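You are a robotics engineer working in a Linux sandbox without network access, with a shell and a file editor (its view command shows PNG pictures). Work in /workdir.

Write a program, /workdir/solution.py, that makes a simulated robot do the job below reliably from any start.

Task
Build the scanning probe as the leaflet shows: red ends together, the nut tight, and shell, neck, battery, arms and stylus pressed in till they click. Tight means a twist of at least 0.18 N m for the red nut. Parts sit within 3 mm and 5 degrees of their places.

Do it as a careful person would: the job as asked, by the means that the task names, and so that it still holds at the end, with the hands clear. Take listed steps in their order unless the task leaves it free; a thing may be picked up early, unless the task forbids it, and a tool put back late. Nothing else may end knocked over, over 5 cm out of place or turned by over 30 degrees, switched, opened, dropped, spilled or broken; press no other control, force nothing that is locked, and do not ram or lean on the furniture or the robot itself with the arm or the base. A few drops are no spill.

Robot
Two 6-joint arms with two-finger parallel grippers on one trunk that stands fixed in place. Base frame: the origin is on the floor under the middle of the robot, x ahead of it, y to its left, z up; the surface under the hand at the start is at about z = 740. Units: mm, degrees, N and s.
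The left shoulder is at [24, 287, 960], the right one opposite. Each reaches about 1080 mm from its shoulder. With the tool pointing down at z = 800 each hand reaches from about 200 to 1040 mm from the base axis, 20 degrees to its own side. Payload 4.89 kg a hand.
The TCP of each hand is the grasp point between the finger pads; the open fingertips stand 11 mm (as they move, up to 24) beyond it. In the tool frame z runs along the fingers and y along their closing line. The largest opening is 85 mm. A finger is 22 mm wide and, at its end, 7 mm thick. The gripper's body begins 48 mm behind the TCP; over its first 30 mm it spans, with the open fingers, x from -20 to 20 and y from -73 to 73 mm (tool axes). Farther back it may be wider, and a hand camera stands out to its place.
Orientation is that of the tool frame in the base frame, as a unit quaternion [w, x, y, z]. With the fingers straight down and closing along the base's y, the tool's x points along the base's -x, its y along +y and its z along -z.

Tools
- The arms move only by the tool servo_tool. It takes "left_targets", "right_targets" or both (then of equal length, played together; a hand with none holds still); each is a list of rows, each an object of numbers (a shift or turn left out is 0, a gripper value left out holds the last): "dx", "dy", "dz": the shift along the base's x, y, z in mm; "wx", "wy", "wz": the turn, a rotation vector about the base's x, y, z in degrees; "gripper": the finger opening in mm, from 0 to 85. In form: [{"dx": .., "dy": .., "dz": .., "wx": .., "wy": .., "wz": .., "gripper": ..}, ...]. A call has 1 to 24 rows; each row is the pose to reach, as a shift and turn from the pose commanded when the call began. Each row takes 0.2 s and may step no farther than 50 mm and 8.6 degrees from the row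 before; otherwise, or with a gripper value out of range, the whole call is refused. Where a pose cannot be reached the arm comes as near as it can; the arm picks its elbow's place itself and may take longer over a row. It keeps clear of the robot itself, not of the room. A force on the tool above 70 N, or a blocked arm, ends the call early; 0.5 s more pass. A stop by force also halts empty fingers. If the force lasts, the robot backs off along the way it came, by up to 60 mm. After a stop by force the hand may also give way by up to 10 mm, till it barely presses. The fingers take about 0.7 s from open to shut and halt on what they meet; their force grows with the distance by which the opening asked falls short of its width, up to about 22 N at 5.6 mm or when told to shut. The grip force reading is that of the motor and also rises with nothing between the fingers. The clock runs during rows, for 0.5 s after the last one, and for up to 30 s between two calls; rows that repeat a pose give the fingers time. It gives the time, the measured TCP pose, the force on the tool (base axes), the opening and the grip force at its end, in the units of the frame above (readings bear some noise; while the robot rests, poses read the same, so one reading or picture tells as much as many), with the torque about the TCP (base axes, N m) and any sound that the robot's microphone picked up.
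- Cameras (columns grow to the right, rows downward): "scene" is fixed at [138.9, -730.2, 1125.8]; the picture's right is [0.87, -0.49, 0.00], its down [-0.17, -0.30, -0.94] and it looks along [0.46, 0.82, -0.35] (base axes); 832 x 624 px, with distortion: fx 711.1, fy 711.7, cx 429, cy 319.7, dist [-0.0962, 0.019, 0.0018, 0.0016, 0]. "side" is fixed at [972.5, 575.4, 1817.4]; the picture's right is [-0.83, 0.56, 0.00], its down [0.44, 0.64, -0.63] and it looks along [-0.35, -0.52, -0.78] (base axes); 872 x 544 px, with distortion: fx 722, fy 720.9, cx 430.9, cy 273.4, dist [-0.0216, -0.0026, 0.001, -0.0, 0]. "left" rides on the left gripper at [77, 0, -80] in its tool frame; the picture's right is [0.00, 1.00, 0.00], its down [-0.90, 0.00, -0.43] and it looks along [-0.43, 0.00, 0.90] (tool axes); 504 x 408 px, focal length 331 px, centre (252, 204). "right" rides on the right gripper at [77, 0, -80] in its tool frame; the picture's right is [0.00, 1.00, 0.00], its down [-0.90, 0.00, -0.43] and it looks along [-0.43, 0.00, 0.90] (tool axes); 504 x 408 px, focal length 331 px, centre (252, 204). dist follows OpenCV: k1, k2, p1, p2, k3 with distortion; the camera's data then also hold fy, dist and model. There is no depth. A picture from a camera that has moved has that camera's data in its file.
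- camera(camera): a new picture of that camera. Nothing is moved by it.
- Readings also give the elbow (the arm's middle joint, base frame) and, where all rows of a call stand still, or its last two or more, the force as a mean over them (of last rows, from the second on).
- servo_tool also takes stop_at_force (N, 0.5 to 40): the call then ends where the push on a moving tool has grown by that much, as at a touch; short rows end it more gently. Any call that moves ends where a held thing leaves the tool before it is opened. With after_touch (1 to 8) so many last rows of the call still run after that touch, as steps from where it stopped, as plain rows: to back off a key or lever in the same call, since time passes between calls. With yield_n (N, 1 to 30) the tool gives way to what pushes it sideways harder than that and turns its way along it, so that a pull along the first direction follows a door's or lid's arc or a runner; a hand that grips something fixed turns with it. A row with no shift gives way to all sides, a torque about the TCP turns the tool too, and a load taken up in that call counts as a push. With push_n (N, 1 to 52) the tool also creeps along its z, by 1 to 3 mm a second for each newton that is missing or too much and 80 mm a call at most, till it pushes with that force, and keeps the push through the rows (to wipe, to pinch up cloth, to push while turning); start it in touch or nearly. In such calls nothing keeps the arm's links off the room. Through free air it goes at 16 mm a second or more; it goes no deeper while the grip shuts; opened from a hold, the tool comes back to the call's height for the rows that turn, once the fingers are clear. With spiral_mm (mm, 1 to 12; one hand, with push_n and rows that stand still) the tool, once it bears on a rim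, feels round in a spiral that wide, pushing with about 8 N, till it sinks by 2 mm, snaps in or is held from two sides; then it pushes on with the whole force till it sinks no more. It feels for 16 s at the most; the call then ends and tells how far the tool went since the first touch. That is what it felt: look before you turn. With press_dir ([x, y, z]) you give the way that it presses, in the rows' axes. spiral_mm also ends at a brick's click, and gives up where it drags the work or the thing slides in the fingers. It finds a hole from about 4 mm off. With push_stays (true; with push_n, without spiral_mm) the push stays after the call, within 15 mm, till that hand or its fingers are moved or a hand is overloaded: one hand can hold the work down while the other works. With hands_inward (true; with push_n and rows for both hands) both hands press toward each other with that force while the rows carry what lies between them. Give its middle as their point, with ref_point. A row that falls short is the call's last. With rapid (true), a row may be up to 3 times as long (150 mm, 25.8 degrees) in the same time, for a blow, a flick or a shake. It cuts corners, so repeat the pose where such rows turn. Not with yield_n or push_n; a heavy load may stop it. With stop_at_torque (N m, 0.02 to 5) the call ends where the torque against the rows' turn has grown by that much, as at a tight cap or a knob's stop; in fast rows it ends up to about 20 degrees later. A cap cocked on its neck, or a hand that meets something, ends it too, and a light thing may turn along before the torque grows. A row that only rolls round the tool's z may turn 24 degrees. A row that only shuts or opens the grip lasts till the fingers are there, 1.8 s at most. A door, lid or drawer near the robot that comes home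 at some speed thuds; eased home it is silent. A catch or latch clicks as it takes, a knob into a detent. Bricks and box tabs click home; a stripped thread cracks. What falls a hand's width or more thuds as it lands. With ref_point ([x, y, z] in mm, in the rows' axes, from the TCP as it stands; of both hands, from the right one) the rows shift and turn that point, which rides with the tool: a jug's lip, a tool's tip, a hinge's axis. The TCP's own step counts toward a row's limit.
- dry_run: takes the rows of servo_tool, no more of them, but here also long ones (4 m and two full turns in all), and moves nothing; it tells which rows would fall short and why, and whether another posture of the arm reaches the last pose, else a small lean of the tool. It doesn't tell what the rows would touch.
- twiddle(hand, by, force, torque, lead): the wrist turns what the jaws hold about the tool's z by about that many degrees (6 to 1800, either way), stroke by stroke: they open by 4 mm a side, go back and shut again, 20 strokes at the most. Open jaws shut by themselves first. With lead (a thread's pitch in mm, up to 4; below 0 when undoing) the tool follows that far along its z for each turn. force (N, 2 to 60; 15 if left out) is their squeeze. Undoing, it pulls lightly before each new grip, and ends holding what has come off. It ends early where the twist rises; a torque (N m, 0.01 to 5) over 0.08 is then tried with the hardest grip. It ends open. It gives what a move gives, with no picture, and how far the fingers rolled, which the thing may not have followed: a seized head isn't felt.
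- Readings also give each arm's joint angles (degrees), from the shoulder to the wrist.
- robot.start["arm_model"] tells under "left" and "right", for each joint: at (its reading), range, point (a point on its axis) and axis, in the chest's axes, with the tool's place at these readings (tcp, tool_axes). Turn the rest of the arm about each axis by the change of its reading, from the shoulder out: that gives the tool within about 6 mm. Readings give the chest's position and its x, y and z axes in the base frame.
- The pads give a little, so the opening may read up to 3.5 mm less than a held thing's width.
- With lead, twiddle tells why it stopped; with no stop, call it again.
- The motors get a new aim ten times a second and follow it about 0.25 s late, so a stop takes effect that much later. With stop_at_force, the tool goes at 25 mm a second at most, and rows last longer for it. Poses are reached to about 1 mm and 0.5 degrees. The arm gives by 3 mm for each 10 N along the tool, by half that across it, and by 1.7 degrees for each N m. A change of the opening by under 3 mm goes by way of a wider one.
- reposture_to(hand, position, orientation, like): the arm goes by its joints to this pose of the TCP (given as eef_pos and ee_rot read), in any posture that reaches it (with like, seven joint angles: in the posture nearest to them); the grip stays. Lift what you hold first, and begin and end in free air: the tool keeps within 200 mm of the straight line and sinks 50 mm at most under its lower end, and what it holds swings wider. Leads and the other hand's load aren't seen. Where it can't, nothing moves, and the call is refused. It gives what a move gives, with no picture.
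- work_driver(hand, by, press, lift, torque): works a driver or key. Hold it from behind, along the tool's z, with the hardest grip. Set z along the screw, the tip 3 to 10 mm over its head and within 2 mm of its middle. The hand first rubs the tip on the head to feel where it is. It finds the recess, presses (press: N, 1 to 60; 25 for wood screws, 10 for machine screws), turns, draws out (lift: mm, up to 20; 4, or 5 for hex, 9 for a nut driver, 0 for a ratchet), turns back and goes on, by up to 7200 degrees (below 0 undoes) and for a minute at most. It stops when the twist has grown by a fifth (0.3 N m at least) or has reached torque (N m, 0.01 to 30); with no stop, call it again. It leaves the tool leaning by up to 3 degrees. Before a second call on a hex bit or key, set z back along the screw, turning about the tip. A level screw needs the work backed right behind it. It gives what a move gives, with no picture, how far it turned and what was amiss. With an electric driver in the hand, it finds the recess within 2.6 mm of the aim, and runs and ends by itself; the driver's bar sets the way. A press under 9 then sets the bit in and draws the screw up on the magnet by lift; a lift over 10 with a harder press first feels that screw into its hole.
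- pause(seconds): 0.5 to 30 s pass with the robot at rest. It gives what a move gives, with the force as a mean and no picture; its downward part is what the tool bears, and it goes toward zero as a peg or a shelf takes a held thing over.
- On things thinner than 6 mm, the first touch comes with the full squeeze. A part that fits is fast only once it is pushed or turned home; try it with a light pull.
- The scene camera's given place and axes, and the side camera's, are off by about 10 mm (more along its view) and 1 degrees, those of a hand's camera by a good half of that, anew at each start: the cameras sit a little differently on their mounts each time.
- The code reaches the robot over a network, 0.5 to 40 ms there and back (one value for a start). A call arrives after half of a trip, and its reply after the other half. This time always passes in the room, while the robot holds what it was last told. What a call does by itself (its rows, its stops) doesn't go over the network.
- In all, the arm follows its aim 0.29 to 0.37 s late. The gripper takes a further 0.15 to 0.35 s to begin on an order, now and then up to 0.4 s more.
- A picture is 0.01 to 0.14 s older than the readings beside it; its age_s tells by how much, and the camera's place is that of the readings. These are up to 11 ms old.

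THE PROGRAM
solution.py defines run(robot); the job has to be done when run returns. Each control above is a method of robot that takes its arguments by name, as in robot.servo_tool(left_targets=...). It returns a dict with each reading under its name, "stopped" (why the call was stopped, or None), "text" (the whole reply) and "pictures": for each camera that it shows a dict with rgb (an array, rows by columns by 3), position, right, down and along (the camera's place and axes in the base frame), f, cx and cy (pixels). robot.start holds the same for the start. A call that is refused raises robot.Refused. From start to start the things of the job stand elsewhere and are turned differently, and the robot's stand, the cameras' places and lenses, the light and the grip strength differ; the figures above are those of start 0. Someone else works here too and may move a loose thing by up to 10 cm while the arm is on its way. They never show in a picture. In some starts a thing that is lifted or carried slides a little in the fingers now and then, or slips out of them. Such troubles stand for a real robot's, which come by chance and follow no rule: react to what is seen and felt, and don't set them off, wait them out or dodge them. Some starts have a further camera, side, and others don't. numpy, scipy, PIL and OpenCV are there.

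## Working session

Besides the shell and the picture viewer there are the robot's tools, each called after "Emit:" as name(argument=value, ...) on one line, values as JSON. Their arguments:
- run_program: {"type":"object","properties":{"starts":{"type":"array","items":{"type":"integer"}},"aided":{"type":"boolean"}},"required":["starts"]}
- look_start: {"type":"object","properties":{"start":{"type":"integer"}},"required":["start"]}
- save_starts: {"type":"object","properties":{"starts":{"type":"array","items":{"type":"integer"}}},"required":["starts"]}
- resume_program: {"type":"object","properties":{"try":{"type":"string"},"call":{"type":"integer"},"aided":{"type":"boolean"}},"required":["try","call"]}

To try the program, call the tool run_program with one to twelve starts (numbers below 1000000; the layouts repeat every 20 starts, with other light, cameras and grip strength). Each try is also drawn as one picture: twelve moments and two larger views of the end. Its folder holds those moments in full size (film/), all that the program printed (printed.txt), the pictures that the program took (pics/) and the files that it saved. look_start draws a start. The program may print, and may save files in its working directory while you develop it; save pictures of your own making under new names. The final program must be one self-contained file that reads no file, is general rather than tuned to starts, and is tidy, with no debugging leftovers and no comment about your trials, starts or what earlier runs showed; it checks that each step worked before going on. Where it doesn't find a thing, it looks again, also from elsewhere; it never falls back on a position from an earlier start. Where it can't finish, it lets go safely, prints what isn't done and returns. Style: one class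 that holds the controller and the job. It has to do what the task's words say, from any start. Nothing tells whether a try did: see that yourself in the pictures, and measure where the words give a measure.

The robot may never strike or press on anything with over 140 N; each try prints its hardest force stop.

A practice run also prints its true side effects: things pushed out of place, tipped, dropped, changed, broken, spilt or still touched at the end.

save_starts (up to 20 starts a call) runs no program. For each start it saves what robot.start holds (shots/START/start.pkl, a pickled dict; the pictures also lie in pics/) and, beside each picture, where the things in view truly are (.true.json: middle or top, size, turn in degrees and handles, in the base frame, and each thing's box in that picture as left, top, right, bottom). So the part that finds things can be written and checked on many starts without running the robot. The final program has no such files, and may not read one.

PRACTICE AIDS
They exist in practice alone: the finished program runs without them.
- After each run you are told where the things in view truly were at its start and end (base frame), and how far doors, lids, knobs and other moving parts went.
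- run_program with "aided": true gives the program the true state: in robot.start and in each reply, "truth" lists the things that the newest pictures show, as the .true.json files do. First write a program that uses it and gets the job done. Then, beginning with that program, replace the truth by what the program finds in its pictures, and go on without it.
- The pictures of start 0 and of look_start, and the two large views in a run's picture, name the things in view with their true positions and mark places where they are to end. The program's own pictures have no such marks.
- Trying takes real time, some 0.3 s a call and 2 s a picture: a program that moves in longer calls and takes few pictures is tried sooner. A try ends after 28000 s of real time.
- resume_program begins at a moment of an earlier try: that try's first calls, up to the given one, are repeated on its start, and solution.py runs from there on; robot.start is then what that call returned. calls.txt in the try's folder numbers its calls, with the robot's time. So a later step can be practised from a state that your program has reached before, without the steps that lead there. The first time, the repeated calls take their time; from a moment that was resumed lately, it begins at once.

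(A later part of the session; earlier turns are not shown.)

```bash
cd /workdir/runs; for s in 6000 6001 6002 6003; do echo "== $s"; grep -E "TRIAL|RESULT|make_out|rescue|DROP|TRUTH|^ *[0-9.]+ +! (pick_up|look_for|set_down|put_aside|recover|withdraw|take)" 020_start$s/log.txt | sed 's/  */ /g' | cut -c1-130 | head -90; done | head -230
```

```text
== 6000
 5.4 TRUTH probe stylus [ 534. -336. 764.] -90.0 tilt 90
 5.4 TRUTH target arm [ 652. -155. 763.] -90.0 tilt 90
 5.4 TRUTH target arm [ 652. -205. 763.] -90.0 tilt 90
 5.4 TRUTH target arm [ 652. -256. 763.] -90.0 tilt 90
 5.4 TRUTH target arm [ 652. -306. 763.] -90.0 tilt 90
 115.4 TRUTH scanner base [410. 20. 755.] -150.0 tilt 0
 115.4 TRIAL arm {'arm': [4.450970519793265]}
 127.1 DROP arm z 79
 138.5 TRUTH target arm [ 518. -173. 749.] 141.0 tilt 90
 154.3 make_out arm [ 516.1 -175.6] 0.68 [ 546.5 -138.4 749.2] y50.4 up [-0. 0. 1.]
 175.7 TRUTH target arm [ 410. -228. 874.] -180.0 tilt 90
 175.7 RESULT arm [-0.3 -0.2 -1.4] tilt 90 yaw -180.0 90
 187.4 TRIAL END arm True 72
 187.4 TRIAL arm {'arm': [2.454432876211754]}
 189.9 TRUTH target arm [ 415. -195. 749.] 100.0 tilt 90
 198.7 DROP arm z 79
 206.4 TRUTH target arm [ 674. -206. 763.] -94.0 tilt 83
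 221.6 make_out arm [ 631.3 -206.3] 0.46 [ 718.6 -206.1 757.9] y-0.5 up [-0.1 0. 1. ]
 221.6 rescue arm right 62.2 [ 718.6 -206.1 757.9] y-0.5 up [-0.1 0. 1. ] -> [-0. 0. 1.]
 260.5 make_out arm [ 673.6 -205.3] 0.48 [ 718.9 -205.8 758.2] y-0.3 up [-0.1 0.1 1. ]
 260.5 rescue arm right 62.9 [ 718.9 -205.8 758.2] y-0.3 up [-0.1 0.1 1. ] -> [ 0. -0. 1.]
 299.1 make_out arm [ 676.9 -205.8] 0.46 [ 718.7 -205.9 758.2] y-0.5 up [-0.1 0. 1. ]
 299.1 rescue arm right 62.2 [ 718.7 -205.9 758.2] y-0.5 up [-0.1 0. 1. ] -> [-0. -0. 1.]
 337.4 make_out arm [ 686.1 -235.7] 0.47 [ 718.8 -206.1 758.6] y-0.6 up [-0.1 -0. 1. ]
 337.4 rescue arm right 62.2 [ 718.8 -206.1 758.6] y-0.6 up [-0.1 -0. 1. ] -> [-0. -0. 1.]
 374.8 make_out arm [ 673.4 -205.2] 0.46 [ 718.9 -205.8 758.4] y-0.3 up [-0.1 0.2 1. ]
 374.8 rescue arm right 63.8 [ 718.9 -205.8 758.4] y-0.3 up [-0.1 0.2 1. ] -> [-0. 0. 1.]
 411.2 make_out arm [ 673.2 -205. ] 0.46 [ 719. -205.9 758.8] y-0.3 up [-0.1 0.2 1. ]
 411.2 rescue arm right 64.0 [ 719. -205.9 758.8] y-0.3 up [-0.1 0.2 1. ] -> [0. 0. 1.]
 447.3 make_out arm [ 688.9 -237.9] 0.47 [ 718.6 -206. 758.6] y-0.5 up [-0.1 -0. 1. ]
 447.3 rescue arm right 62.2 [ 718.6 -206. 758.6] y-0.5 up [-0.1 -0. 1. ] -> [0. 0. 1.]
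 482.7 make_out arm [ 673.3 -205.1] 0.44 [ 718.9 -206. 758.8] y-0.4 up [-0.1 0. 1. ]
 482.7 rescue arm right 62.1 [ 718.9 -206. 758.8] y-0.4 up [-0.1 0. 1. ] -> [-0. 0. 1.]
 519.2 make_out arm [ 676.6 -204. ] 0.44 [ 718.6 -206. 758.6] y-0.3 up [-0.1 0.1 1. ]
 519.2 rescue arm right 63.3 [ 718.6 -206. 758.6] y-0.3 up [-0.1 0.1 1. ] -> [0. 0. 1.]
 556.0 make_out arm [ 672.5 -204.9] 0.46 [ 718.8 -205.8 758.3] y-0.3 up [-0.1 0.2 1. ]
 556.0 rescue arm right 64.9 [ 718.8 -205.8 758.3] y-0.3 up [-0.1 0.2 1. ] -> [-0. 0. 1.]
 575.6 ! pick_up RuntimeError("the arm can't be picked up")
 593.5 make_out arm [ 673.4 -205.2] 0.46 [ 718.8 -205.9 758.4] y-0.2 up [-0.1 0.2 1. ]
 593.5 rescue arm right 64.8 [ 718.8 -205.9 758.4] y-0.2 up [-0.1 0.2 1. ] -> [ 0. -0. 1.]
 630.0 make_out arm [ 676.5 -205.6] 0.47 [ 718.6 -205.7 758.7] y-0.2 up [-0.1 0.3 1. ]
 630.0 rescue arm right 65.4 [ 718.6 -205.7 758.7] y-0.2 up [-0.1 0.3 1. ] -> [-0. 0. 1.]
 666.7 make_out arm [ 676.7 -205.4] 0.45 [ 718.8 -205.8 758.4] y-0.3 up [-0.1 0.1 1. ]
 666.7 rescue arm right 63.4 [ 718.8 -205.8 758.4] y-0.3 up [-0.1 0.1 1. ] -> [ 0. -0. 1.]
 702.3 make_out arm [ 673.2 -205.1] 0.46 [ 718.6 -205.8 758.1] y-0.4 up [-0.1 0.1 1. ]
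 702.3 rescue arm right 62.4 [ 718.6 -205.8 758.1] y-0.4 up [-0.1 0.1 1. ] -> [ 0. -0. 1.]
 740.6 make_out arm [ 677. -206.2] 0.47 [ 718.8 -205.9 758.3] y-0.4 up [-0.1 0. 1. ]
 740.6 rescue arm right 62.2 [ 718.8 -205.9 758.3] y-0.4 up [-0.1 0. 1. ] -> [ 0. -0. 1.]
 777.8 make_out arm [ 677.8 -205.8] 0.45 [ 718.7 -205.8 758.4] y-0.2 up [-0.1 0.1 1. ]
 777.8 rescue arm right 63.0 [ 718.7 -205.8 758.4] y-0.2 up [-0.1 0.1 1. ] -> [ 0. -0. 1.]
 813.6 make_out arm [ 676.8 -206.4] 0.42 [ 718.5 -205.7 758.7] y-0.1 up [-0.1 0.2 1. ]
 813.6 rescue arm right 65.1 [ 718.5 -205.7 758.7] y-0.1 up [-0.1 0.2 1. ] -> [0. 0. 1.]
 849.1 make_out arm [ 673.3 -205.1] 0.47 [ 718.7 -205.9 758.5] y-0.3 up [-0.1 0.2 1. ]
 849.1 rescue arm right 65.0 [ 718.7 -205.9 758.5] y-0.3 up [-0.1 0.2 1. ] -> [ 0. -0. 1.]
 886.1 make_out arm [ 673.2 -205.1] 0.46 [ 718.6 -205.9 758.3] y-0.3 up [-0.1 0.1 1. ]
 886.1 rescue arm right 63.2 [ 718.6 -205.9 758.3] y-0.3 up [-0.1 0.1 1. ] -> [ 0. -0. 1.]
 922.0 make_out arm [ 673.4 -205.1] 0.49 [ 718.8 -205.8 758.3] y-0.2 up [-0.1 0.3 0.9]
 922.0 ! pick_up ValueError('max() iterable argument is empty')
 ok=b.insist(trial,body,seat); b.log('TRIAL END',body.name,ok,round(b.state['time']-t0))
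 way = self.plan_rescue(body)
 File "/workdir/dev/logged.py", line 74, in plan_rescue
 w=super().plan_rescue(body); s.log('rescue',body.name,w.hand,f'{w.ease:.1f}',fmt(w.rest),'up',w.rest[2,:3],'->',w.lie[2,:3]); ret
 File "/workdir/runs/020_start6000/probe_used.py", line 1054, in plan_rescue
== 6001
 5.8 TRUTH probe stylus [ 534. -286. 764.] -90.0 tilt 90
 5.8 TRUTH target arm [ 652. -105. 763.] -90.0 tilt 90
 5.8 TRUTH target arm [ 652. -155. 763.] -90.0 tilt 90
 5.8 TRUTH target arm [ 652. -206. 763.] -90.0 tilt 90
 5.8 TRUTH target arm [ 652. -256. 763.] -90.0 tilt 90
 125.2 TRUTH scanner base [401. 60. 755.] -90.0 tilt 0
 125.2 TRIAL arm {'arm': [7.200558736978643]}
 146.4 DROP arm z 114
 158.9 ! look_for RuntimeError("the right hand can't reach [ 401. -185. 1050.]")
 158.9 ! pick_up RuntimeError("the right hand can't reach [ 401. -185. 1050.]")
 160.4 ! look_for RuntimeError("the right hand can't reach [ 401. -185. 1050.]")
 160.4 ! pick_up RuntimeError("the right hand can't reach [ 401. -185. 1050.]")
 161.9 ! look_for RuntimeError("the right hand can't reach [ 401. -185. 1050.]")
 161.9 ! pick_up RuntimeError("the right hand can't reach [ 401. -185. 1050.]")
 163.4 ! look_for RuntimeError("the right hand can't reach [ 401. -185. 1050.]")
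 163.4 ! pick_up RuntimeError("the right hand can't reach [ 401. -185. 1050.]")
 163.4 TRIAL END arm False 38
 166.3 ! withdraw RuntimeError("the right hand can't reach [ 420. -480. 1020.]")
 166.3 TRIAL arm {'arm': [2.636832108688277]}
 169.9 TRUTH target arm [ 400. -158. 749.] -8.0 tilt 90
 178.9 DROP arm z 78
 202.7 make_out arm [ 634.3 -156.5] 0.58 [ 697.6 -154.8 763.2] y-0.0 up [-0. -0. 1.]
 230.2 TRUTH target arm [ 400. -185. 875.] 0.0 tilt 90
 230.2 RESULT arm [ 0.2 0.3 -0.7] tilt 90 yaw 0.0 90
 245.1 TRIAL END arm True 79
 245.1 TRIAL arm {'arm': [2.269789200500953]}
 250.7 TRUTH target arm [ 521. -181. 749.] -80.0 tilt 90
 258.3 DROP arm z 70
 282.3 make_out arm [ 853.4 -354.4] 0.03 [ 812.9 -344.2 778.1] y173.4 up [0.1 0.2 1. ]
 316.3 make_out arm [ 651.4 -204.5] 0.58 [ 697.7 -204.2 763.2] y1.1 up [-0. -0. 1.]
 344.7 RESULT arm [-0.3 0.5 -0.9] tilt 90 yaw 0.0 90
 358.8 TRIAL END arm True 114
 358.8 TRIAL arm {'arm': [3.8866624951161306]}
 365.6 TRUTH target arm [ 341. -104. 749.] -60.0 tilt 90
 374.8 DROP arm z 75
 383.7 TRUTH target arm [ 563. -207. 749.] 145.0 tilt 90
 399.2 make_out arm [ 560.9 -209.4] 0.66 [ 588.7 -170.3 749.2] y55.2 up [-0. -0. 1.]
 427.2 RESULT arm [ 0.3 0.7 -0.7] tilt 90 yaw -180.0 90
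 448.5 TRIAL END arm True 90
 448.5 TRIAL stylus {'stylus': [6.771332050634059]}
 454.7 TRUTH target arm [ 415. -302. 749.] 60.0 tilt 90
 467.6 DROP stylus z 171
 479.6 TRUTH probe stylus [ 551. -227. 748.] 36.0 tilt 90
 479.6 TRUTH target arm [159. -54. 55.] -33.0 tilt 90
 479.6 TRUTH target arm [284. -12. 749.] 122.0 tilt 90
 494.5 make_out stylus [ 400.9 -178.9] 0.02 [ 390.4 -154.5 880. ] y175.4 up [-0.1 -0. 1. ]
 529.2 make_out stylus [ 534.4 -285.4] 0.11 [ 546.9 -219.3 748.4] y123.8 up [0. 0. 1.]
 555.0 make_out stylus [401.2 -9.6] 0.08 [408.9 55.9 790.1] y80.8 up [0.3 0. 1. ]
 592.1 make_out stylus [ 550.6 -226.5] 0.69 [ 573.7 -258.4 748.4] y-53.9 up [-0. -0. 1.]
 617.0 TRUTH probe stylus [ 400. -178. 790.] -179.0 tilt 90
 617.0 RESULT stylus [-0. 0.4 -0.5] tilt 90 yaw -179.0 90
 637.1 TRIAL END stylus True 189
 637.1 TRIAL arm {'arm': [4.9443247117762565]}
 643.3 TRUTH probe stylus [610. 15. 748.] 20.0 tilt 90
 662.8 make_out arm [282.8 -14.7] 0.67 [322.9 11.4 749.2] y31.5 up [-0. 0. 1.]
 662.8 rescue arm right 284.8 [322.9 11.4 749.2] y31.5 up [-0. 0. 1.] -> [0. 0. 1.]
 679.0 DROP arm z 67
 684.3 ! set_down RuntimeError('the arm has slipped')
 684.3 ! pick_up RuntimeError('the arm has slipped')
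 687.7 TRUTH target arm [ 354. -125. 749.] 94.0 tilt 90
 705.8 make_out arm [ 354.3 -125.6] 0.51 [ 399.6 -122.1 749.2] y4.5 up [-0. 0. 1.]
 705.8 rescue arm right 59.6 [ 399.6 -122.1 749.2] y4.5 up [-0. 0. 1.] -> [-0. 0. 1.]
 735.1 TRUTH target arm [ 384. -180. 749.] 75.0 tilt 90
 747.5 RESULT arm [ 0.1 0.8 -0.7] tilt 90 yaw 180.0 90
 759.4 TRIAL END arm True 122
 759.4 TRIAL arm {'arm': [4.024867920803388]}
 769.7 DROP arm z 65
 781.1 TRUTH target arm [ 489. -173. 749.] -51.0 tilt 90
 797.1 make_out arm [ 487.3 -175.4] 0.65 [ 523.9 -144.8 749.2] y39.2 up [-0. 0. 1.]
 822.0 RESULT arm [ 0.4 1.1 -1.2] tilt 90 yaw 0.0 90
 835.0 TRIAL END arm True 76
 835.0 TRIAL arm {'arm': [5.905968268677952]}
 837.4 TRUTH target arm [ 536. -180. 749.] -80.0 tilt 90
 856.8 make_out arm [645.5 -21.5] 0.00 [ 657.1 -103.1 778.9] y-101.2 up [ 0.5 -0. 0.9]
 886.6 make_out arm [ 338.7 -107.2] 0.01 [ 313.9 -140. 749.1] y153.0 up [-0. -0.6 0.8]
 908.9 make_out arm [ 652. -205.1] 0.05 [ 674.1 -252.6 756.1] y-89.5 up [-0. 0. 1.]
 935.4 make_out arm [401.2 -9.6] 0.03 [402. -15.5 779. ] y-89.1 up [-0. 0. 1.]
 974.5 make_out arm [695. -22.4] 0.02 [672.1 -25.7 749.1] y141.3 up [0. 0. 1.]
1015.9 make_out arm [ 856.4 -359.2] 0.03 [ 909.1 -353.7 772.4] y-4.3 up [-0.1 -0.3 1. ]
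1065.9 make_out arm [692.3 -38.4] 0.01 [673.2 -25.4 775.9] y134.9 up [0.5 0. 0.9]
1118.0 make_out arm [701.6 -65.8] 0.03 [ 656.1 -112.5 768.4] y-157.1 up [ 0.1 -0.2 1. ]
1118.0 ! look_for RuntimeError("the arm can't be found")
1118.0 ! pick_up RuntimeError("the arm can't be found")
1154.3 make_out arm [ 338.7 -107.2] 0.01 [ 320. -140.1 737.9] y150.0 up [-0.2 -0.1 1. ]
1194.2 make_out arm [693.8 -23.3] 0.01 [ 647.7 -108.1 787.5] y-104.1 up [ 0.3 -0. 1. ]
1241.9 make_out arm [682.3 -11.3] 0.01 [ 647.9 -104. 775.6] y-105.6 up [0.5 0. 0.9]
1294.5 make_out arm [693. -37.2] 0.02 [674.7 -21.6 754.8] y132.3 up [-0. -0.2 1. ]
1346.8 make_out arm [718. 228.] 0.07 [719.6 254.8 794.3] y43.0 up [ 0. -0.3 1. ]
1346.8 ! look_for RuntimeError("the arm can't be found")
1346.8 ! pick_up RuntimeError("the arm can't be found")
== 6002
 5.3 TRUTH probe stylus [ 534. -236. 764.] -90.0 tilt 90
 5.3 TRUTH target arm [652. -55. 763.] -90.0 tilt 90
 5.3 TRUTH target arm [ 652. -105. 763.] -90.0 tilt 90
 5.3 TRUTH target arm [ 652. -156. 763.] -90.0 tilt 90
 5.3 TRUTH target arm [ 652. -206. 763.] -90.0 tilt 90
 103.0 TRUTH scanner shell [469. 117. 765.] -63.0 tilt 0
 122.5 TRUTH scanner base [404. 213. 781.] -90.0 tilt 27
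 122.5 TRIAL arm {'arm': [2.8524376776991547]}
 139.7 DROP arm z 92
 147.6 TRUTH target arm [607. -81. 759.] -75.0 tilt 103
 166.2 make_out arm [484.4 141.7] 0.16 [424.3 153.8 777.1] y119.4 up [-0. 0. 1.]
 195.5 make_out arm [631.4 -52.4] 0.51 [650.5 -71. 769.2] y13.7 up [0.2 0.1 1. ]
 195.5 rescue arm right 64.4 [650.5 -71. 769.2] y13.7 up [0.2 0.1 1. ] -> [-0. -0. 1.]
 212.2 rescue arm right 64.4 [650.1 -71. 769.2] y13.6 up [0.2 0.1 1. ] -> [-0. -0. 1.]
 213.8 TRUTH target arm [ 649. -102. 767.] -85.0 tilt 99
 218.8 rescue arm right 64.4 [650.5 -70.9 769.2] y13.6 up [0.2 0.1 1. ] -> [-0. -0. 1.]
 226.1 rescue arm right 64.4 [650.6 -70.9 769.2] y13.7 up [0.2 0.1 1. ] -> [-0. -0. 1.]
 232.8 rescue arm right 64.4 [650.4 -71.4 769.2] y13.7 up [0.2 0.1 1. ] -> [-0. -0. 1.]
 239.6 rescue arm right 64.4 [650.9 -71.1 769.2] y13.7 up [0.2 0.1 1. ] -> [-0. -0. 1.]
 241.8 TRUTH target arm [ 643. -103. 766.] -118.0 tilt 101
 247.6 rescue arm right 64.4 [650.7 -71.2 769.2] y13.5 up [0.2 0.1 1. ] -> [-0. -0. 1.]
 254.3 rescue arm right 64.4 [650.2 -71.2 769.2] y13.6 up [0.2 0.1 1. ] -> [-0. -0. 1.]
 255.9 TRUTH target arm [ 637. -104. 765.] -130.0 tilt 102
 261.1 rescue arm right 64.4 [650.6 -71. 769.2] y13.6 up [0.2 0.1 1. ] -> [-0. 0. 1.]
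 262.7 TRUTH target arm [ 616. -107. 760.] -140.0 tilt 105
 267.8 rescue arm right 64.4 [650.7 -70.9 769.2] y13.6 up [0.2 0.1 1. ] -> [-0. 0. 1.]
 274.5 ! pick_up RuntimeError("the arm can't be picked up")
 274.5 rescue arm right 64.4 [650.9 -71.2 769.2] y13.6 up [0.2 0.1 1. ] -> [-0. 0. 1.]
 282.1 rescue arm right 64.4 [650.6 -71. 769.2] y13.5 up [0.2 0.1 1. ] -> [-0. 0. 1.]
 289.4 rescue arm right 64.4 [650.8 -71.2 769.2] y13.6 up [0.2 0.1 1. ] -> [-0. 0. 1.]
 297.4 rescue arm right 64.4 [650.4 -71.2 769.2] y13.5 up [0.2 0.1 1. ] -> [-0. -0. 1.]
 304.8 rescue arm right 64.4 [650.5 -71. 769.2] y13.5 up [0.2 0.1 1. ] -> [-0. -0. 1.]
 312.3 rescue arm right 64.4 [650.6 -70.8 769.2] y13.6 up [0.2 0.1 1. ] -> [-0. -0. 1.]
 319.0 rescue arm right 64.4 [650.5 -71.2 769.2] y13.6 up [0.2 0.1 1. ] -> [-0. 0. 1.]
 326.9 rescue arm right 64.4 [650.8 -71.1 769.2] y13.6 up [0.2 0.1 1. ] -> [-0. 0. 1.]
 335.1 rescue arm right 64.4 [650.9 -70.8 769.2] y13.6 up [0.2 0.1 1. ] -> [-0. -0. 1.]
 343.3 rescue arm right 64.4 [650.5 -71. 769.2] y13.7 up [0.2 0.1 1. ] -> [-0. 0. 1.]
 350.8 ! pick_up RuntimeError("the arm can't be picked up")
 350.8 rescue arm right 64.4 [650.6 -71.2 769.2] y13.7 up [0.2 0.1 1. ] -> [-0. 0. 1.]
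 357.7 rescue arm right 64.4 [650.7 -71. 769.2] y13.7 up [0.2 0.1 1. ] -> [-0. 0. 1.]
 365.1 rescue arm right 64.4 [650.7 -71.1 769.2] y13.7 up [0.2 0.1 1. ] -> [-0. 0. 1.]
 373.1 rescue arm right 64.4 [650.5 -71.1 769.2] y13.7 up [0.2 0.1 1. ] -> [-0. 0. 1.]
 380.6 rescue arm right 64.4 [650.6 -70.9 769.2] y13.6 up [0.2 0.1 1. ] -> [-0. -0. 1.]
 388.0 rescue arm right 64.4 [650.9 -70.9 769.2] y13.6 up [0.2 0.1 1. ] -> [-0. 0. 1.]
 394.7 rescue arm right 64.4 [650.6 -71.1 769.2] y13.7 up [0.2 0.1 1. ] -> [-0. 0. 1.]
 401.4 rescue arm right 64.4 [650.8 -71.1 769.1] y13.6 up [0.2 0.1 1. ] -> [-0. 0. 1.]
 408.7 rescue arm right 64.4 [650.7 -70.9 769.1] y13.6 up [0.2 0.1 1. ] -> [-0. 0. 1.]
 415.4 rescue arm right 64.4 [650.9 -71.3 769.1] y13.6 up [0.2 0.1 1. ] -> [-0. -0. 1.]
 422.2 ! pick_up RuntimeError("the arm can't be picked up")
 422.2 rescue arm right 64.4 [650.2 -71. 769.1] y13.5 up [0.2 0.1 1. ] -> [-0. -0. 1.]
 429.6 rescue arm right 64.4 [650.6 -71.3 769.1] y13.6 up [0.2 0.1 1. ] -> [-0. -0. 1.]
 437.6 rescue arm right 64.4 [650.6 -71.1 769.1] y13.7 up [0.2 0.1 1. ] -> [-0. -0. 1.]
 445.0 rescue arm right 64.4 [650.5 -70.8 769.1] y13.7 up [0.2 0.1 1. ] -> [-0. -0. 1.]
 451.7 rescue arm right 64.4 [650.7 -70.9 769.1] y13.7 up [0.2 0.1 1. ] -> [-0. -0. 1.]
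 459.0 rescue arm right 64.4 [650.5 -70.9 769.1] y13.7 up [0.2 0.1 1. ] -> [-0. -0. 1.]
 466.5 rescue arm right 64.4 [650.6 -71.1 769.1] y13.7 up [0.2 0.1 1. ] -> [-0. -0. 1.]
 474.1 rescue arm right 64.4 [650.6 -70.8 769.1] y13.6 up [0.2 0.1 1. ] -> [-0. -0. 1.]
 482.0 rescue arm right 64.4 [650.6 -71.1 769.1] y13.6 up [0.2 0.1 1. ] -> [-0. 0. 1.]
 489.5 rescue arm right 64.4 [650.6 -71.1 769.1] y13.6 up [0.2 0.1 1. ] -> [-0. 0. 1.]
 497.8 ! pick_up RuntimeError("the arm can't be picked up")
 497.8 TRIAL END arm False 375
 501.5 TRIAL arm {'arm': [3.3655475589951456]}
 501.5 rescue arm right 59.7 [ 697.2 -105.3 763.4] y0.2 up [-0. 0. 1.] -> [0. 0. 1.]
 524.3 make_out arm [ 651.6 -105.3] 0.23 [664.5 -97.4 755.5] y12.0 up [0. 0.4 0.9]
 524.3 ! pick_up ValueError('max() iterable argument is empty')
 ok=b.insist(trial,body,seat); b.log('TRIAL END',body.name,ok,round(b.state['time']-t0))
 way = self.plan_rescue(body)
 File "/workdir/dev/logged.py", line 74, in plan_rescue
 w=super().plan_rescue(body); s.log('rescue',body.name,w.hand,f'{w.ease:.1f}',fmt(w.rest),'up',w.rest[2,:3],'->',w.lie[2,:3]); ret
 File "/workdir/runs/020_start6002/probe_used.py", line 1054, in plan_rescue
== 6003
 5.1 TRUTH probe stylus [ 684. -186. 764.] -90.0 tilt 90
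 5.1 TRUTH target arm [802. -5. 763.] -90.0 tilt 90
 5.1 TRUTH target arm [802. -55. 763.] -90.0 tilt 90
```

```bash
cd /workdir/runs; s=6003; echo "== $s"; grep -E "TRIAL|RESULT|make_out|rescue|DROP|TRUTH|^ *[0-9.]+ +! (pick_up|look_for|set_down|put_aside|recover|withdraw|take)" 020_start$s/log.txt | sed 's/  */ /g' | cut -c1-130 | head -75; echo; cd ../dev; awk '$1+0>=221 && $1+0<=245' ../runs/020_start6000/log.txt | sed 's/  */ /g' | cut -c1-190
```

```text
== 6003
 5.1 TRUTH probe stylus [ 684. -186. 764.] -90.0 tilt 90
 5.1 TRUTH target arm [802. -5. 763.] -90.0 tilt 90
 5.1 TRUTH target arm [802. -55. 763.] -90.0 tilt 90
 5.1 TRUTH target arm [ 802. -106. 763.] -90.0 tilt 90
 5.1 TRUTH target arm [ 802. -156. 763.] -90.0 tilt 90
 116.8 TRUTH scanner base [490. 70. 755.] -90.0 tilt 0
 116.8 TRIAL arm {'arm': [3.351292269076759]}
 133.2 DROP arm z 79
 141.5 TRUTH target arm [763. -19. 759.] 136.0 tilt 104
 157.2 make_out arm [763.7 -16. ] 0.40 [805.4 -31.8 770.8] y-17.4 up [ 0.3 -0. 1. ]
 184.0 make_out arm [750.6 -34. ] 0.27 [810.6 -29. 763.3] y-13.4 up [0.1 0.1 1. ]
 210.2 make_out arm [801.6 -5.4] 0.23 [722.8 -7.3 749.6] y163.5 up [-0.2 -0. 1. ]
 236.3 make_out arm [490.1 -0.4] 0.04 [487.8 -5.4 776. ] y-89.8 up [-0. -0.3 1. ]
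 236.3 rescue arm left 65.1 [805.4 -31.8 770.8] y-17.4 up [ 0.3 -0. 1. ] -> [-0. -0. 1.]
 259.5 rescue arm left 65.1 [805.9 -32.1 770.8] y-16.9 up [ 0.3 -0. 1. ] -> [0. 0. 1.]
 291.7 TRUTH target arm [655. -63. 749.] 52.0 tilt 90
 307.1 TRUTH target arm [ 489. -176. 873.] -177.0 tilt 90
 307.1 RESULT arm [-0.4 0.3 -0.4] tilt 90 yaw -177.0 90
 319.0 TRIAL END arm True 202
 319.0 TRIAL arm {'arm': [3.870969272125264]}
 321.9 TRUTH target arm [ 489. -142. 749.] 100.0 tilt 90
 330.0 DROP arm z 79
 340.3 TRUTH target arm [742. -55. 749.] 153.0 tilt 90
 356.0 make_out arm [740.2 -54.8] 0.75 [762.4 -14.6 749.2] y63.2 up [-0. -0. 1.]
 356.0 rescue arm right 269.2 [762.4 -14.6 749.2] y63.2 up [-0. -0. 1.] -> [0. 0. 1.]
 390.5 TRUTH target arm [673. -46. 749.] 113.0 tilt 90
 404.0 RESULT arm [-0.6 0.5 -0.3] tilt 90 yaw 179.0 90
 416.2 TRIAL END arm True 97
 416.2 TRIAL arm {'arm': [4.954490850747597]}
 418.3 TRUTH target arm [641. -74. 749.] 100.0 tilt 90
 426.7 DROP arm z 79
 439.4 TRUTH target arm [ 485. -125. 749.] 100.0 tilt 90
 439.4 TRUTH target arm [642. -45. 749.] -85.0 tilt 90
 439.4 TRUTH target arm [ 546. -117. 749.] 159.0 tilt 90
 454.9 make_out arm [642.9 -42.8] 0.80 [687.6 -40.9 749.2] y4.7 up [-0. -0. 1.]
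 454.9 rescue arm right 59.7 [687.6 -40.9 749.2] y4.7 up [-0. -0. 1.] -> [-0. 0. 1.]
 484.3 TRUTH target arm [685. 17. 749.] -65.0 tilt 90
 497.2 RESULT arm [-0.6 0.9 0.1] tilt 90 yaw -1.0 90
 509.7 TRIAL END arm True 94
 509.7 TRIAL arm {'arm': [2.7196000441717714]}
 512.6 TRUTH target arm [ 490. -254. 749.] -80.0 tilt 90
 521.2 DROP arm z 79
 528.9 TRUTH target arm [ 792. -154. 752.] -178.0 tilt 92
 544.6 make_out arm [ 544.5 -116.2] 0.65 [562.2 -74.5 749.2] y68.9 up [-0. 0. 1.]
 567.3 RESULT arm [-0.1 1.1 -0.5] tilt 90 yaw 180.0 90
 579.7 TRIAL END arm True 70
 579.7 TRIAL stylus {'stylus': [2.222015992080811]}
 581.6 TRUTH target arm [ 581. -192. 749.] 100.0 tilt 90
 617.2 make_out stylus [ 680.3 -175.8] 0.46 [ 723.4 -185.4 764.3] y-0.3 up [0. 0. 1.]
 634.0 DROP stylus z 76
 642.1 TRUTH probe stylus [ 655. -173. 751.] -142.0 tilt 103
 656.6 make_out stylus [ 666.2 -182.4] 0.54 [ 689.7 -189.6 760.2] y-26.4 up [0.2 0. 1. ]
 656.6 rescue stylus right 268.7 [ 689.7 -189.6 760.2] y-26.4 up [0.2 0. 1. ] -> [-0. 0. 1.]
 689.3 TRUTH probe stylus [683. 20. 748.] 104.0 tilt 90
 701.0 TRUTH probe stylus [ 490. -169. 789.] -180.0 tilt 90
 701.0 RESULT stylus [-0.8 0.6 -0.7] tilt 90 yaw -180.0 90
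 714.4 TRIAL END stylus True 135
 714.4 TRIAL arm {'arm': [2.2834881493720793]}
 717.1 TRUTH probe stylus [685. 16. 748.] 100.0 tilt 90
 735.6 make_out arm [ 481.6 -126.9] 0.75 [ 524. -108.4 749.1] y23.0 up [0. 0. 1.]
 750.7 DROP arm z 47
 760.4 TRUTH target arm [ 518. -160. 749.] -54.0 tilt 90
 776.3 make_out arm [ 516.3 -160.8] 0.71 [ 554.7 -133.4 749.2] y36.0 up [-0. 0. 1.]
 797.9 RESULT arm [-0.2 0.3 -0.5] tilt 90 yaw 0.0 90
 809.9 TRIAL END arm True 96
 809.9 TRIAL arm {'arm': [4.435206781698178]}
 812.2 TRUTH target arm [ 476. -135. 749.] -80.0 tilt 90
 831.2 make_out arm [639.6 -75.9] 0.00 [682.5 -68.7 737.4] y-97.4 up [-0.3 0. 1. ]
 855.6 make_out arm [672.4 -48.3] 0.01 [619.3 -9. 741.4] y-163.2 up [-0.2 -0. 1. ]
 881.1 make_out arm [490.1 -0.4] 0.04 [480.7 -5.2 774.5] y-96.5 up [-0. -0.2 1. ]
 932.7 make_out arm [ 484.1 -241.6] 0.04 [ 530.2 -245.9 756.1] y6.8 up [-0. -0. 1.]
 965.6 ! look_for RuntimeError("the left hand can't reach [925. 183. 952.]")
 965.6 ! pick_up RuntimeError("the left hand can't reach [925. 183. 952.]")
 988.6 make_out arm [ 468.3 -242.3] 0.04 [ 528.7 -246.2 756.1] y6.3 up [-0. -0. 1.]
1014.1 make_out arm [639.6 -75.9] 0.00 [678.7 -66.9 739. ] y-105.0 up [-0.2 0. 1. ]

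 221.6 . r [ 648.6 -165. 869.5] [ -0. 0.2 -111.9] n19 g85 err [ 0.3 -0.3 -0.5] 0.3 F [ 0.6 0.2 -0.5] T [0.0, 0.01, 0.03] w 85.1 
 221.6 LOOK 28 right
 221.6 make_out arm [ 631.3 -206.3] 0.46 [ 718.6 -206.1 757.9] y-0.5 up [-0.1 0. 1. ]
 221.6 rescue arm right 62.2 [ 718.6 -206.1 757.9] y-0.5 up [-0.1 0. 1. ] -> [-0. 0. 1.]
 233.0 . r [ 671.7 -206.2 818.1] [-0.1 -1.9 -0.5] n18 g85 err [ 0.9 -0.5 0.4] 0.2 F [ 0.2 -0.3 0.1] T [-0.01, -0.01, -0.02] w 85.1 
 233.0 LOOK 29 right
 233.0 refind 29 arm 0.60 [ 719.1 -205.9 757.9] y-0.6 d [0.5 0.2 0.1] [ 0. -0. -0.1]
 233.0 > take right arm 12
 234.6 . r [ 672. -205.6 804.3] [-0.1 -1.9 -0.5] n4 g26.863999999999997 err [ 0.7 -0.2 -0.4] 0.3 F [ 0.7 0.2 -0.1] T [0.02, 0.0, -0.01] w 27.2 
 236.6 . r [ 671.3 -205.6 781.4] [-0.1 -1.9 -0.5] n7 gNone err [ 0. -0.2 -0.3] 0.3 F [-0.1 0. -0.1] T [0.02, -0.07, -0.02] w 27.2 force=8.0
 237.8 . r [ 671. -205.4 781.3] [ 0.4 -2.2 -0.5] n1 g0 err [-0.3 0. -0.4] 0.4 F [-0.3 1.1 0. ] T [-0.49, 0.14, -0.07] w 20.8 
 239.0 . r [ 671. -205.4 781.3] [ 0.4 -2.2 -0.3] n5 gNone err [ -0.3 0. -15.4] 0.5 F [-0.8 0.7 -0.4] T [-0.65, 0.13, -0.38] w 20.8 force=15.0 stopped in row 3 (right hand): FORCE now lies on
 240.9 . r [ 671.2 -206.1 781.7] [ 0.1 -2.1 -0.5] n1 g26.863999999999997 err [ 0.2 -0.7 0.4] 0.3 F [ 0.2 0.3 -0.3] T [-0.01, -0.04, 0.0] w 26.7 
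 242.3 . r [ 670.7 -206.3 820.6] [ 0.1 -2.1 -0.5] n4 gNone err [-0.5 -0.2 0.9] 0.0 F [-0.1 -0.1 0.8] T [0.01, -0.02, 0.0] w 26.7 
 242.3 < take False
 242.3 > look_for arm
 242.3 > look_round right
 244.8 . r [ 674.6 -204.8 1050.4] [-0.4 13.8 -0.1] n9 g85 err [1. 0.5 0.4] 0.4 F [0. 0.3 0. ] T [0.0, 0.03, -0.02] w 84.7 
 244.8 LOOK 30 right
 244.8 search arm 0.14 [ 704.5 -198.5 749.1] y62.6 up [ 0. -0. 1.]
 244.8 > look_about right
```

```bash
cd /workdir/runs; awk '$1+0>=140 && $1+0<=168' 020_start6001/log.txt | sed 's/  */ /g' | cut -c1-260; cat ../dev/show.py
```

```text
 141.2 . r [ 643.2 -103.8 792.4] [ -0.1 -29.9 0. ] n5 gNone err [1.1 0.7 0.7] 0.2 F [ 0.1 -0. -0.5] T [0.0, 0.01, 0.01] w 14.1 force=15.0
 141.2 < take True
 142.7 . r [ 642.5 -102.5 819.5] [ -0.1 -29.9 0. ] n4 gNone err [0.4 2. 0.3] 0.2 F [-0.3 -0.5 -0.2] T [0.0, 0.01, 0.02] w 14.1 
 146.4 . r [ 400.7 -194.2 820.8] [ 0. -30. 89.8] n15 gNone err [-0.5 -0.3 1.6] 0.2 F [-0.8 0.4 0.7] T [-0.01, -0.03, 0.01] w 14.1 
 146.4 DROP arm z 114
 151.5 . r [ 401.2 -194. 878.4] [ 0. -30. 89.8] n5 gNone err [ -0. -0.1 -10.2] 0.2 F [0.3 0.1 0.2] T [0.0, -0.01, -0.01] w 0.0 
 151.5 > recover 
 152.4 . r [ 401.2 -194. 878.4] [ 0. -30. 89.8] n1 g0 err [ -0. -0.1 -10.2] 0.2 F [-0.1 -0.1 0.1] T [-0.01, 0.0, 0.01] w 0.0 
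 152.4 > pick_up arm
 152.4 > look_for arm
 152.4 > look_round right
 154.0 . r [ 402. -193.5 895.3] [ 0. -30. 89.8] n4 gNone err [ 0.8 0.4 -10.8] 0.2 F [-0.4 0.1 1.1] T [-0.04, 0.03, 0.0] w 0.0 
 158.9 . r [ 402.2 -185.3 1041.3] [ 0.1 13.9 -0.1] n21 g85 err [ 0.9 -0.1 -8.7] 0.2 F [-0.1 0.5 -0.5] T [0.01, -0.01, -0.01] w 85.0 
 158.9 ! look_round RuntimeError("the right hand can't reach [ 401. -185. 1050.]")
 158.9 ! look_for RuntimeError("the right hand can't reach [ 401. -185. 1050.]")
 158.9 ! pick_up RuntimeError("the right hand can't reach [ 401. -185. 1050.]")
 158.9 > recover 
 158.9 > pick_up arm
 158.9 > look_for arm
 158.9 > look_round right
 160.4 . r [ 402.2 -185.3 1041.3] [ 0.1 13.9 -0.1] n4 g85 err [ 0.9 -0.1 -8.7] 0.2 F [ 0.2 0.2 -0.1] T [-0.01, 0.0, 0.04] w 85.0 
 160.4 ! look_round RuntimeError("the right hand can't reach [ 401. -185. 1050.]")
 160.4 ! look_for RuntimeError("the right hand can't reach [ 401. -185. 1050.]")
 160.4 ! pick_up RuntimeError("the right hand can't reach [ 401. -185. 1050.]")
 160.4 > recover 
 160.4 > pick_up arm
 160.4 > look_for arm
 160.4 > look_round right
 161.9 . r [ 402.2 -185.3 1041.3] [ 0.1 13.9 -0.1] n4 g85 err [ 0.9 -0.1 -8.7] 0.2 F [ 0.2 -0. 0. ] T [0.01, 0.01, 0.04] w 85.0 
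 161.9 ! look_round RuntimeError("the right hand can't reach [ 401. -185. 1050.]")
 161.9 ! look_for RuntimeError("the right hand can't reach [ 401. -185. 1050.]")
 161.9 ! pick_up RuntimeError("the right hand can't reach [ 401. -185. 1050.]")
 161.9 > recover 
 161.9 > pick_up arm
 161.9 > look_for arm
 161.9 > look_round right
 163.4 . r [ 402.2 -185.3 1041.3] [ 0.1 13.9 -0.1] n4 g85 err [ 0.9 -0.1 -8.7] 0.2 F [ 0. -0. 0.1] T [-0.03, 0.04, -0.04] w 85.0 
 163.4 ! look_round RuntimeError("the right hand can't reach [ 401. -185. 1050.]")
 163.4 ! look_for RuntimeError("the right hand can't reach [ 401. -185. 1050.]")
 163.4 ! pick_up RuntimeError("the right hand can't reach [ 401. -185. 1050.]")
 163.4 TRIAL END arm False 38
 163.4 > withdraw 
 163.4 > recover 
 166.3 . r [ 420.1 -478.9 1011.9] [-0. 0.2 -0. ] n11 g85 err [ 0.1 1.1 -8.1] 0.2 F [0.5 0. 0.1] T [0.0, 0.0, -0.03] w 85.0 
 166.3 ! withdraw RuntimeError("the right hand can't reach [ 420. -480. 1020.]")
 166.3 > recover 
 166.3 > withdraw 
 166.3 > recover 
 166.3 TRIAL arm {'arm': [2.636832108688277]}
 166.3 > pick_up arm
 166.3 plan arm right 16.4 [ 697.3 -155.3 763.4] y-0.1 [401.2 -9.6 874. ] y90.0
"""show.py out run n n ... : pictures with the model drawn as it was believed AFTER that picture (or before, with 'b')."""
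import sys,pickle,os; sys.path.insert(0,'/workdir/dev'); from probe import *
def rundir(r):
    import glob; return sorted(glob.glob(f'/workdir/runs/{r}*'))[0]
def load(r,n):
    d=pickle.load(open(f'{rundir(r)}/v{n:03d}.pkl','rb')); st=pickle.load(open(f'{rundir(r)}/start.pkl','rb'))
    b=ProbeBuilder(Record(start=st)); b.state=d['state']; b.mount=d['mount']; b.mount_error=d['err']; b.tint=d['tint']
    def B(x):
        o=b.body(x[0],x[1],x[2]); o.grip=x[3]; return o
    b.loose=[B(x) for x in d['loose']]; b.built=[B(x) for x in d['built']]
    v=b.view_of(d['hand'],d['picture']); v.rgb=d['picture']['rgb']; v.truth=d['truth']
    if int(r[:3])<20: v.camera=b.camera_pose(d['picture']); v.tool=v.fingers.pose=v.camera@inv(b.mount[v.hand])
    for h,x in d['held'].items():
        o=next(o for o in b.loose+b.built if o.name==x[0] and np.allclose(o.pose,x[1])); b.held[h]=o; o.pose=b.tool(h)@o.grip
    return b,v
def draw(b,v,bodies=None,k=2,gain=1.0):
    im=cv2.resize(np.uint8(255*(v.rgb/255.)**gain),None,fx=k,fy=k,interpolation=cv2.INTER_CUBIC)[...,::-1].copy(); al=b.loose+b.built
    for o in al if bodies is None else bodies:
        t=b.trace(v,o,[x for x in al if x is not o])
        for p in t.pixels: cv2.circle(im,tuple(np.int32((p+0.5)*k)),0,(0,255,255) if any(o is x for x in b.held.values()) else (0,255,0),-1)
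    return im
def sheet(ims,out,cols=2):
    while len(ims)%cols: ims.append(np.zeros_like(ims[0]))
    cv2.imwrite(out,np.vstack([np.hstack(ims[i:i+cols]) for i in range(0,len(ims),cols)]))
if __name__=='__main__':
    ims=[]; a=sys.argv[2:]; k=float(os.environ.get('K',1.5))
    for x in a:
        r,n=x.split(':'); b,v=load(r,int(n)); im=draw(b,v,k=k,gain=0.75); cv2.putText(im,x,(5,20),0,0.6,(255,255,255),2); ims.append(im)
    sheet(ims,sys.argv[1],int(os.environ.get('C',2)))
```

```bash
cd /workdir/runs; awk '$1+0>=88 && $1+0<=124' 020_start6002/log.txt | sed 's/  */ /g' | cut -c1-200; grep search 020_start6002/log.txt | head -14 | cut -c1-100; cat 020_start6002/printed.txt | tail -20 | cut -c1-300; ls 020_start6002 | grep -v "^v[0-9]"
```

```text
 88.9 . l [620.2 279.5 870.1] [ -0. -0.2 -80.6] n14 g85 err [ 0.2 -0.5 0.1] 0.2 F [-0.6 -1. -0.2] T [-0.05, -0.02, 0.02] w 85.1 
 88.9 LOOK 14 left
 88.9 mount left 17 [ 9.3 -1.9 -5.8] [0.48, -0.1, -0.15] med 0.27
 88.9 mount left 19 [ 9.3 -1.9 -5.7] [0.49, -0.08, -0.18] med 0.27
 88.9 mount left 20 [ 9.2 -1.9 -5.7] [0.48, -0.08, -0.18] med 0.26
 88.9 refind 1 camera 0.71 [606.1 255. 740. ] y2.1 d [-4.3 8.2 -0. ] [-0. -0. 1.9]
 88.9 refind 3 board 0.70 [540. 301.8 744. ] y89.7 d [10.9 8.4 -0. ] [ 0. 0. -0.4]
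 88.9 refind 8 shell 0.81 [531.1 61.7 740. ] y-57.6 d [-1.6 4.2 -0. ] [0. 0. 0.3]
 88.9 refind 5 stylus 0.76 [ 573.3 -235.3 764.2] y0.3 d [3. 3.4 0. ] [ 0. -0. 0.5]
 88.9 refind 8 arm 0.78 [697. -55. 763.4] y0.2 d [3.7 3.3 0. ] [0. 0. 0.3]
 88.9 refind 7 nut 0.74 [677.3 74.8 740. ] y0.0 d [ 2.3 3. -0. ] [-0. 0. 0.]
 88.9 refind 4 laser 0.72 [505.1 191.6 740. ] y-0.0 d [-5.7 9.3 -0. ] [-0. 0. -0.]
 88.9 refind 5 base 0.80 [483.5 -88.8 740. ] y-5.7 d [ 1.9 3.5 -0. ] [0. 0. 0.3]
 88.9 refind 5 hub 0.75 [ 453.2 -168.8 740. ] y-10.3 d [1.9 3.2 0. ] [0. 0. 0.2]
 88.9 refind 3 battery 0.79 [646.2 366.4 740. ] y91.8 d [11.5 6.7 -0. ] [-0. 0. 0.4]
 88.9 refind 8 neck 0.78 [337.2 88.2 740. ] y140.8 d [ 3.1 -0. -0. ] [ 0. 0. 84.]
 88.9 > set_base 
 88.9 > choose_site base
 88.9 > pick_up base
 88.9 plan base left 20.0 [483.5 -88.8 740. ] y-5.7 [410. 210. 740.] y-90.0
 101.5 . l [483.6 -89. 820.3] [-0.1 -0. -5.6] n13 g85 err [ 0.1 -0.2 -1.7] 0.2 F [-0.1 0. -0.2] T [0.02, 0.0, 0.0] w 85.1 
 103.0 . l [484. -88. 810.4] [-0.1 -0. -5.7] n4 g85 err [0.5 0.8 0.1] 0.1 F [-1.1 -0.3 -0.2] T [0.03, 0.0, 0.02] w 85.1 
 103.0 TRUTH scanner shell [469. 117. 765.] -63.0 tilt 0
 103.0 LOOK 15 left
 103.0 refind 15 base 0.85 [483.4 -88.9 740. ] y-5.7 d [-0.1 -0.1 0. ] [-0. 0. 0.]
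 103.0 > take left base 3.5
 104.8 . l [483.8 -88.6 797.3] [-0.1 -0. -5.7] n4 g70 err [ 0.4 0.3 -0. ] 0.1 F [-0.2 -0.3 -0.6] T [0.01, 0.0, 0.02] w 70.8 
 107.3 . l [483.9 -89.5 762. ] [-0.1 -0. -5.7] n9 gNone err [ 0.5 -0.6 -0.5] 0.1 F [-0.1 0.1 -0.1] T [0.0, 0.01, -0.01] w 70.8 force=8.0
 109.3 . l [483.9 -89.1 762. ] [ 0. -0. -5.7] n1 g0 err [ 0.5 -0.2 -0.5] 0.0 F [0.3 0.3 0.2] T [0.06, -0.1, -0.06] w 56.0 
 111.0 . l [482.4 -90.2 777.2] [ 0. -0. -5.7] n5 gNone err [-1. -1.3 -0.3] 0.0 F [-0. -0.1 -3.6] T [0.05, 0.0, 0.02] w 56.0 force=15.0
 111.0 < take True
 111.0 > set_down left
 112.7 . l [483.2 -88.8 833.8] [ 0. -0. -5.7] n5 gNone err [-0.2 0.1 0.3] 0.0 F [ 0.1 1. -3.1] T [0.01, -0.02, 0.0] w 56.0 
 116.2 . l [409.2 209.6 832.8] [ 0.2 -0. -90. ] n14 gNone err [-0.8 0.1 -0.7] 0.2 F [-0.3 0. -4.5] T [0.01, -0.02, 0.0] w 56.0 
 117.7 . l [410.1 209.2 803.2] [ 0.4 -0.2 -90. ] n4 gNone err [ 0.1 -0.3 1.2] 0.5 F [ 0.5 -0.5 -1.3] T [-0.18, -0.07, 0.03] w 56.0 
 119.5 . l [409.6 210.3 789.9] [ 0.4 -0.1 -90. ] n11 gNone err [-0.4 0.8 19.9] 0.4 F [-0.4 0. -3.9] T [0.02, 0.03, -0.06] w 56.0 force=6.0 stopped in row 6 (left hand): FORCE now lies on the row's lin
 120.8 . l [409.9 208.9 790.3] [ 0.2 0.1 -90. ] n1 g68.0 err [ 0.3 -1.4 0.4] 0.2 F [-0.3 0.6 -0.6] T [0.04, -0.01, 0.0] w 69.3 
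 122.5 . l [410.8 209.6 856.1] [ 0.2 0.1 -90. ] n5 gNone err [ 1.2 -0.7 1.2] 0.2 F [-0.2 -0.1 -0.6] T [0.03, -0.02, 0.0] w 69.3 
 122.5 > find_work left
 122.5 TRUTH scanner base [404. 213. 781.] -90.0 tilt 27
 122.5 LOOK 16 left
 122.5 fit 16 base 1 0.20 [410. 210. 740.] y-90.0 d [0. 0. 0.] [0. 0. 0.]
 122.5 refind 16 base 0.23 [401.3 214.1 740. ] y-90.7 d [-4.1 -8.7 -0. ] [ 0. -0. -0.7]
 122.5 fit 16 base 1 0.27 [401.3 213.9 740. ] y-90.7 d [-8.7 3.9 -0. ] [ 0. -0. -0.7]
 122.5 TRIAL arm {'arm': [2.8524376776991547]}
 122.5 > pick_up arm
 122.5 plan arm right 16.0 [697. -55. 763.4] y0.2 [401.3 143.9 874. ] y90.0
  26.2   search camera 0.62 [610.4 246.8 740. ] y0.2 up [ 0. -0.  1.]
  26.2   search board 0.63 [548.4 290.8 744. ] y90.1 up [0. 0. 1.]
  26.2   search shell 0.74 [528.4  58.1 740. ] y-57.9 up [-0. -0.  1.]
  26.2   search stylus 0.76 [ 570.3 -238.7  764.2] y-0.1 up [0. 0. 1.]
  26.2   search arm 0.73 [693.4 -58.2 763.4] y-0.2 up [0. 0. 1.]
  26.2   search nut 0.75 [675.   71.8 740. ] y0.0 up [-0. -0.  1.]
  26.2   search laser 0.75 [510.8 182.3 740. ] y-0.0 up [ 0. -0.  1.]
  26.2   search base 0.79 [481.3 -92.1 740. ] y-6.1 up [-0. -0.  1.]
  26.2   search hub 0.76 [ 450.7 -171.6  740. ] y-10.5 up [0. 0. 1.]
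  26.2   search battery 0.74 [653.1 355.1 740. ] y91.4 up [-0. -0.  1.]
  26.2   search neck 0.72 [335.5  85.6 740. ] y56.7 up [0. 0. 1.]
 147.6    search arm 0.25 [508.2 100.4 749.1] y-61.7 up [-0. -0.  1.]
 508.1    search arm 0.13 [ 646.7 -120.8  749.1] y-23.3 up [ 0. -0.  1.]
Mishap: the arm has slipped.
Mishap: the arm can't be picked up.
Mishap: the arm can't be picked up.
Mishap: the arm can't be picked up.
Mishap: the arm can't be picked up.
FAILED ValueError('max() iterable argument is empty')
t 524.3 real 589 built 1 {} twist 0.0
__pycache__
calls.txt
chart.png
film
film.png
log.txt
pics
printed.txt
probe_used.py
solution.py
start.pkl
```

```bash
cd /workdir/runs; for d in 01[1-9]_* 020_*; do f=$d/log.txt; [ -f $f ] && { n=$(grep -c "left the tool" $f); m=$(grep -E "TRUTH" $f | grep -v "tilt 90" | wc -l); echo -n "$d:$n "; }; done; echo; grep -h -B0 "left the tool" 0*/log.txt | cut -c1-60 | head -30; grep -H "has slipped" 01[1-9]_start1[0-9][0-9]/log.txt | grep -E "! (install|set_base)" | sed 's/  */ /g' | cut -c1-140; grep -H Mishap 01[89]*/printed.txt
```

```text
011_start120:0 011_start121:0 011_start122:0 011_start123:0 012_start124:0 012_start125:4 012_start126:4 012_start127:0 013_start130:0 013_start131:1 013_start132:0 013_start133:4 014_start134:0 014_start135:17 014_start136:0 014_start137:0 015_start138:0 015_start139:0 015_start140:0 015_start141:0 016_start0:0 017_start142:0 017_start143:0 017_start144:1 017_start145:0 017_start5006:1 017_start5007:0 017_start5008:1 017_start5009:1 019_start147:0 019_start149:0 020_start6000:0 020_start6001:0 020_start6002:0 020_start6003:0 
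 104.6    . l  [460.2 140.3 783.1] [   0.    -0.2 -119.9] n1
 104.6    ! set_base RuntimeError('the left hand was stopped
 104.6   ! build RuntimeError('the left hand was stopped: st
--
RuntimeError: the left hand was stopped: stopped in row 11 (
--
 276.2    . l  [595.  206.3 951.2] [ -0.    0.1 -10.8] n16 g
 276.2    ! install RuntimeError('the left hand was stopped:
 276.2   ! build RuntimeError('the left hand was stopped: st
--
RuntimeError: the left hand was stopped: stopped in row 11 (
--
 418.6   . l  [460.6 179.8 796.4] [-0.4  0.2 -5.6] n1 g0 err
--
 222.9    . r  [ 755.3 -155.1  787.5] [ 0.1 -0.4 89.6] n4 g6
 222.9    ! take RuntimeError('the right hand was stopped: s
 222.9   ! pick_up RuntimeError('the right hand was stopped:
--
RuntimeError: the right hand was stopped: stopped in row 4 (
--
 388.1    . l  [645.  145.5 862. ] [  0.3   0.1 -19.5] n5 gN
--
 686.0      . r  [701.1 -53.9 791. ] [ 0.1  0.1 89.4] n4 g61
 686.0      ! take RuntimeError('the right hand was stopped:
 686.0     ! pick_up RuntimeError('the right hand was stoppe
 686.0    ! install RuntimeError('the right hand was stopped
--
 854.1      . r  [704.  -54.9 791.7] [ 0.2  0.1 90. ] n4 gNo
 854.1      ! take RuntimeError('the right hand was stopped:
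 854.1     ! pick_up RuntimeError('the right hand was stoppe
014_start135/log.txt: 388.1 ! install RuntimeError('the nut has slipped')
017_start144/log.txt: 300.6 ! install RuntimeError('the battery has slipped')
017_start144/log.txt: 347.9 ! install RuntimeError('the battery has slipped')
018_start148/printed.txt:Mishap: the nut has slipped.
```

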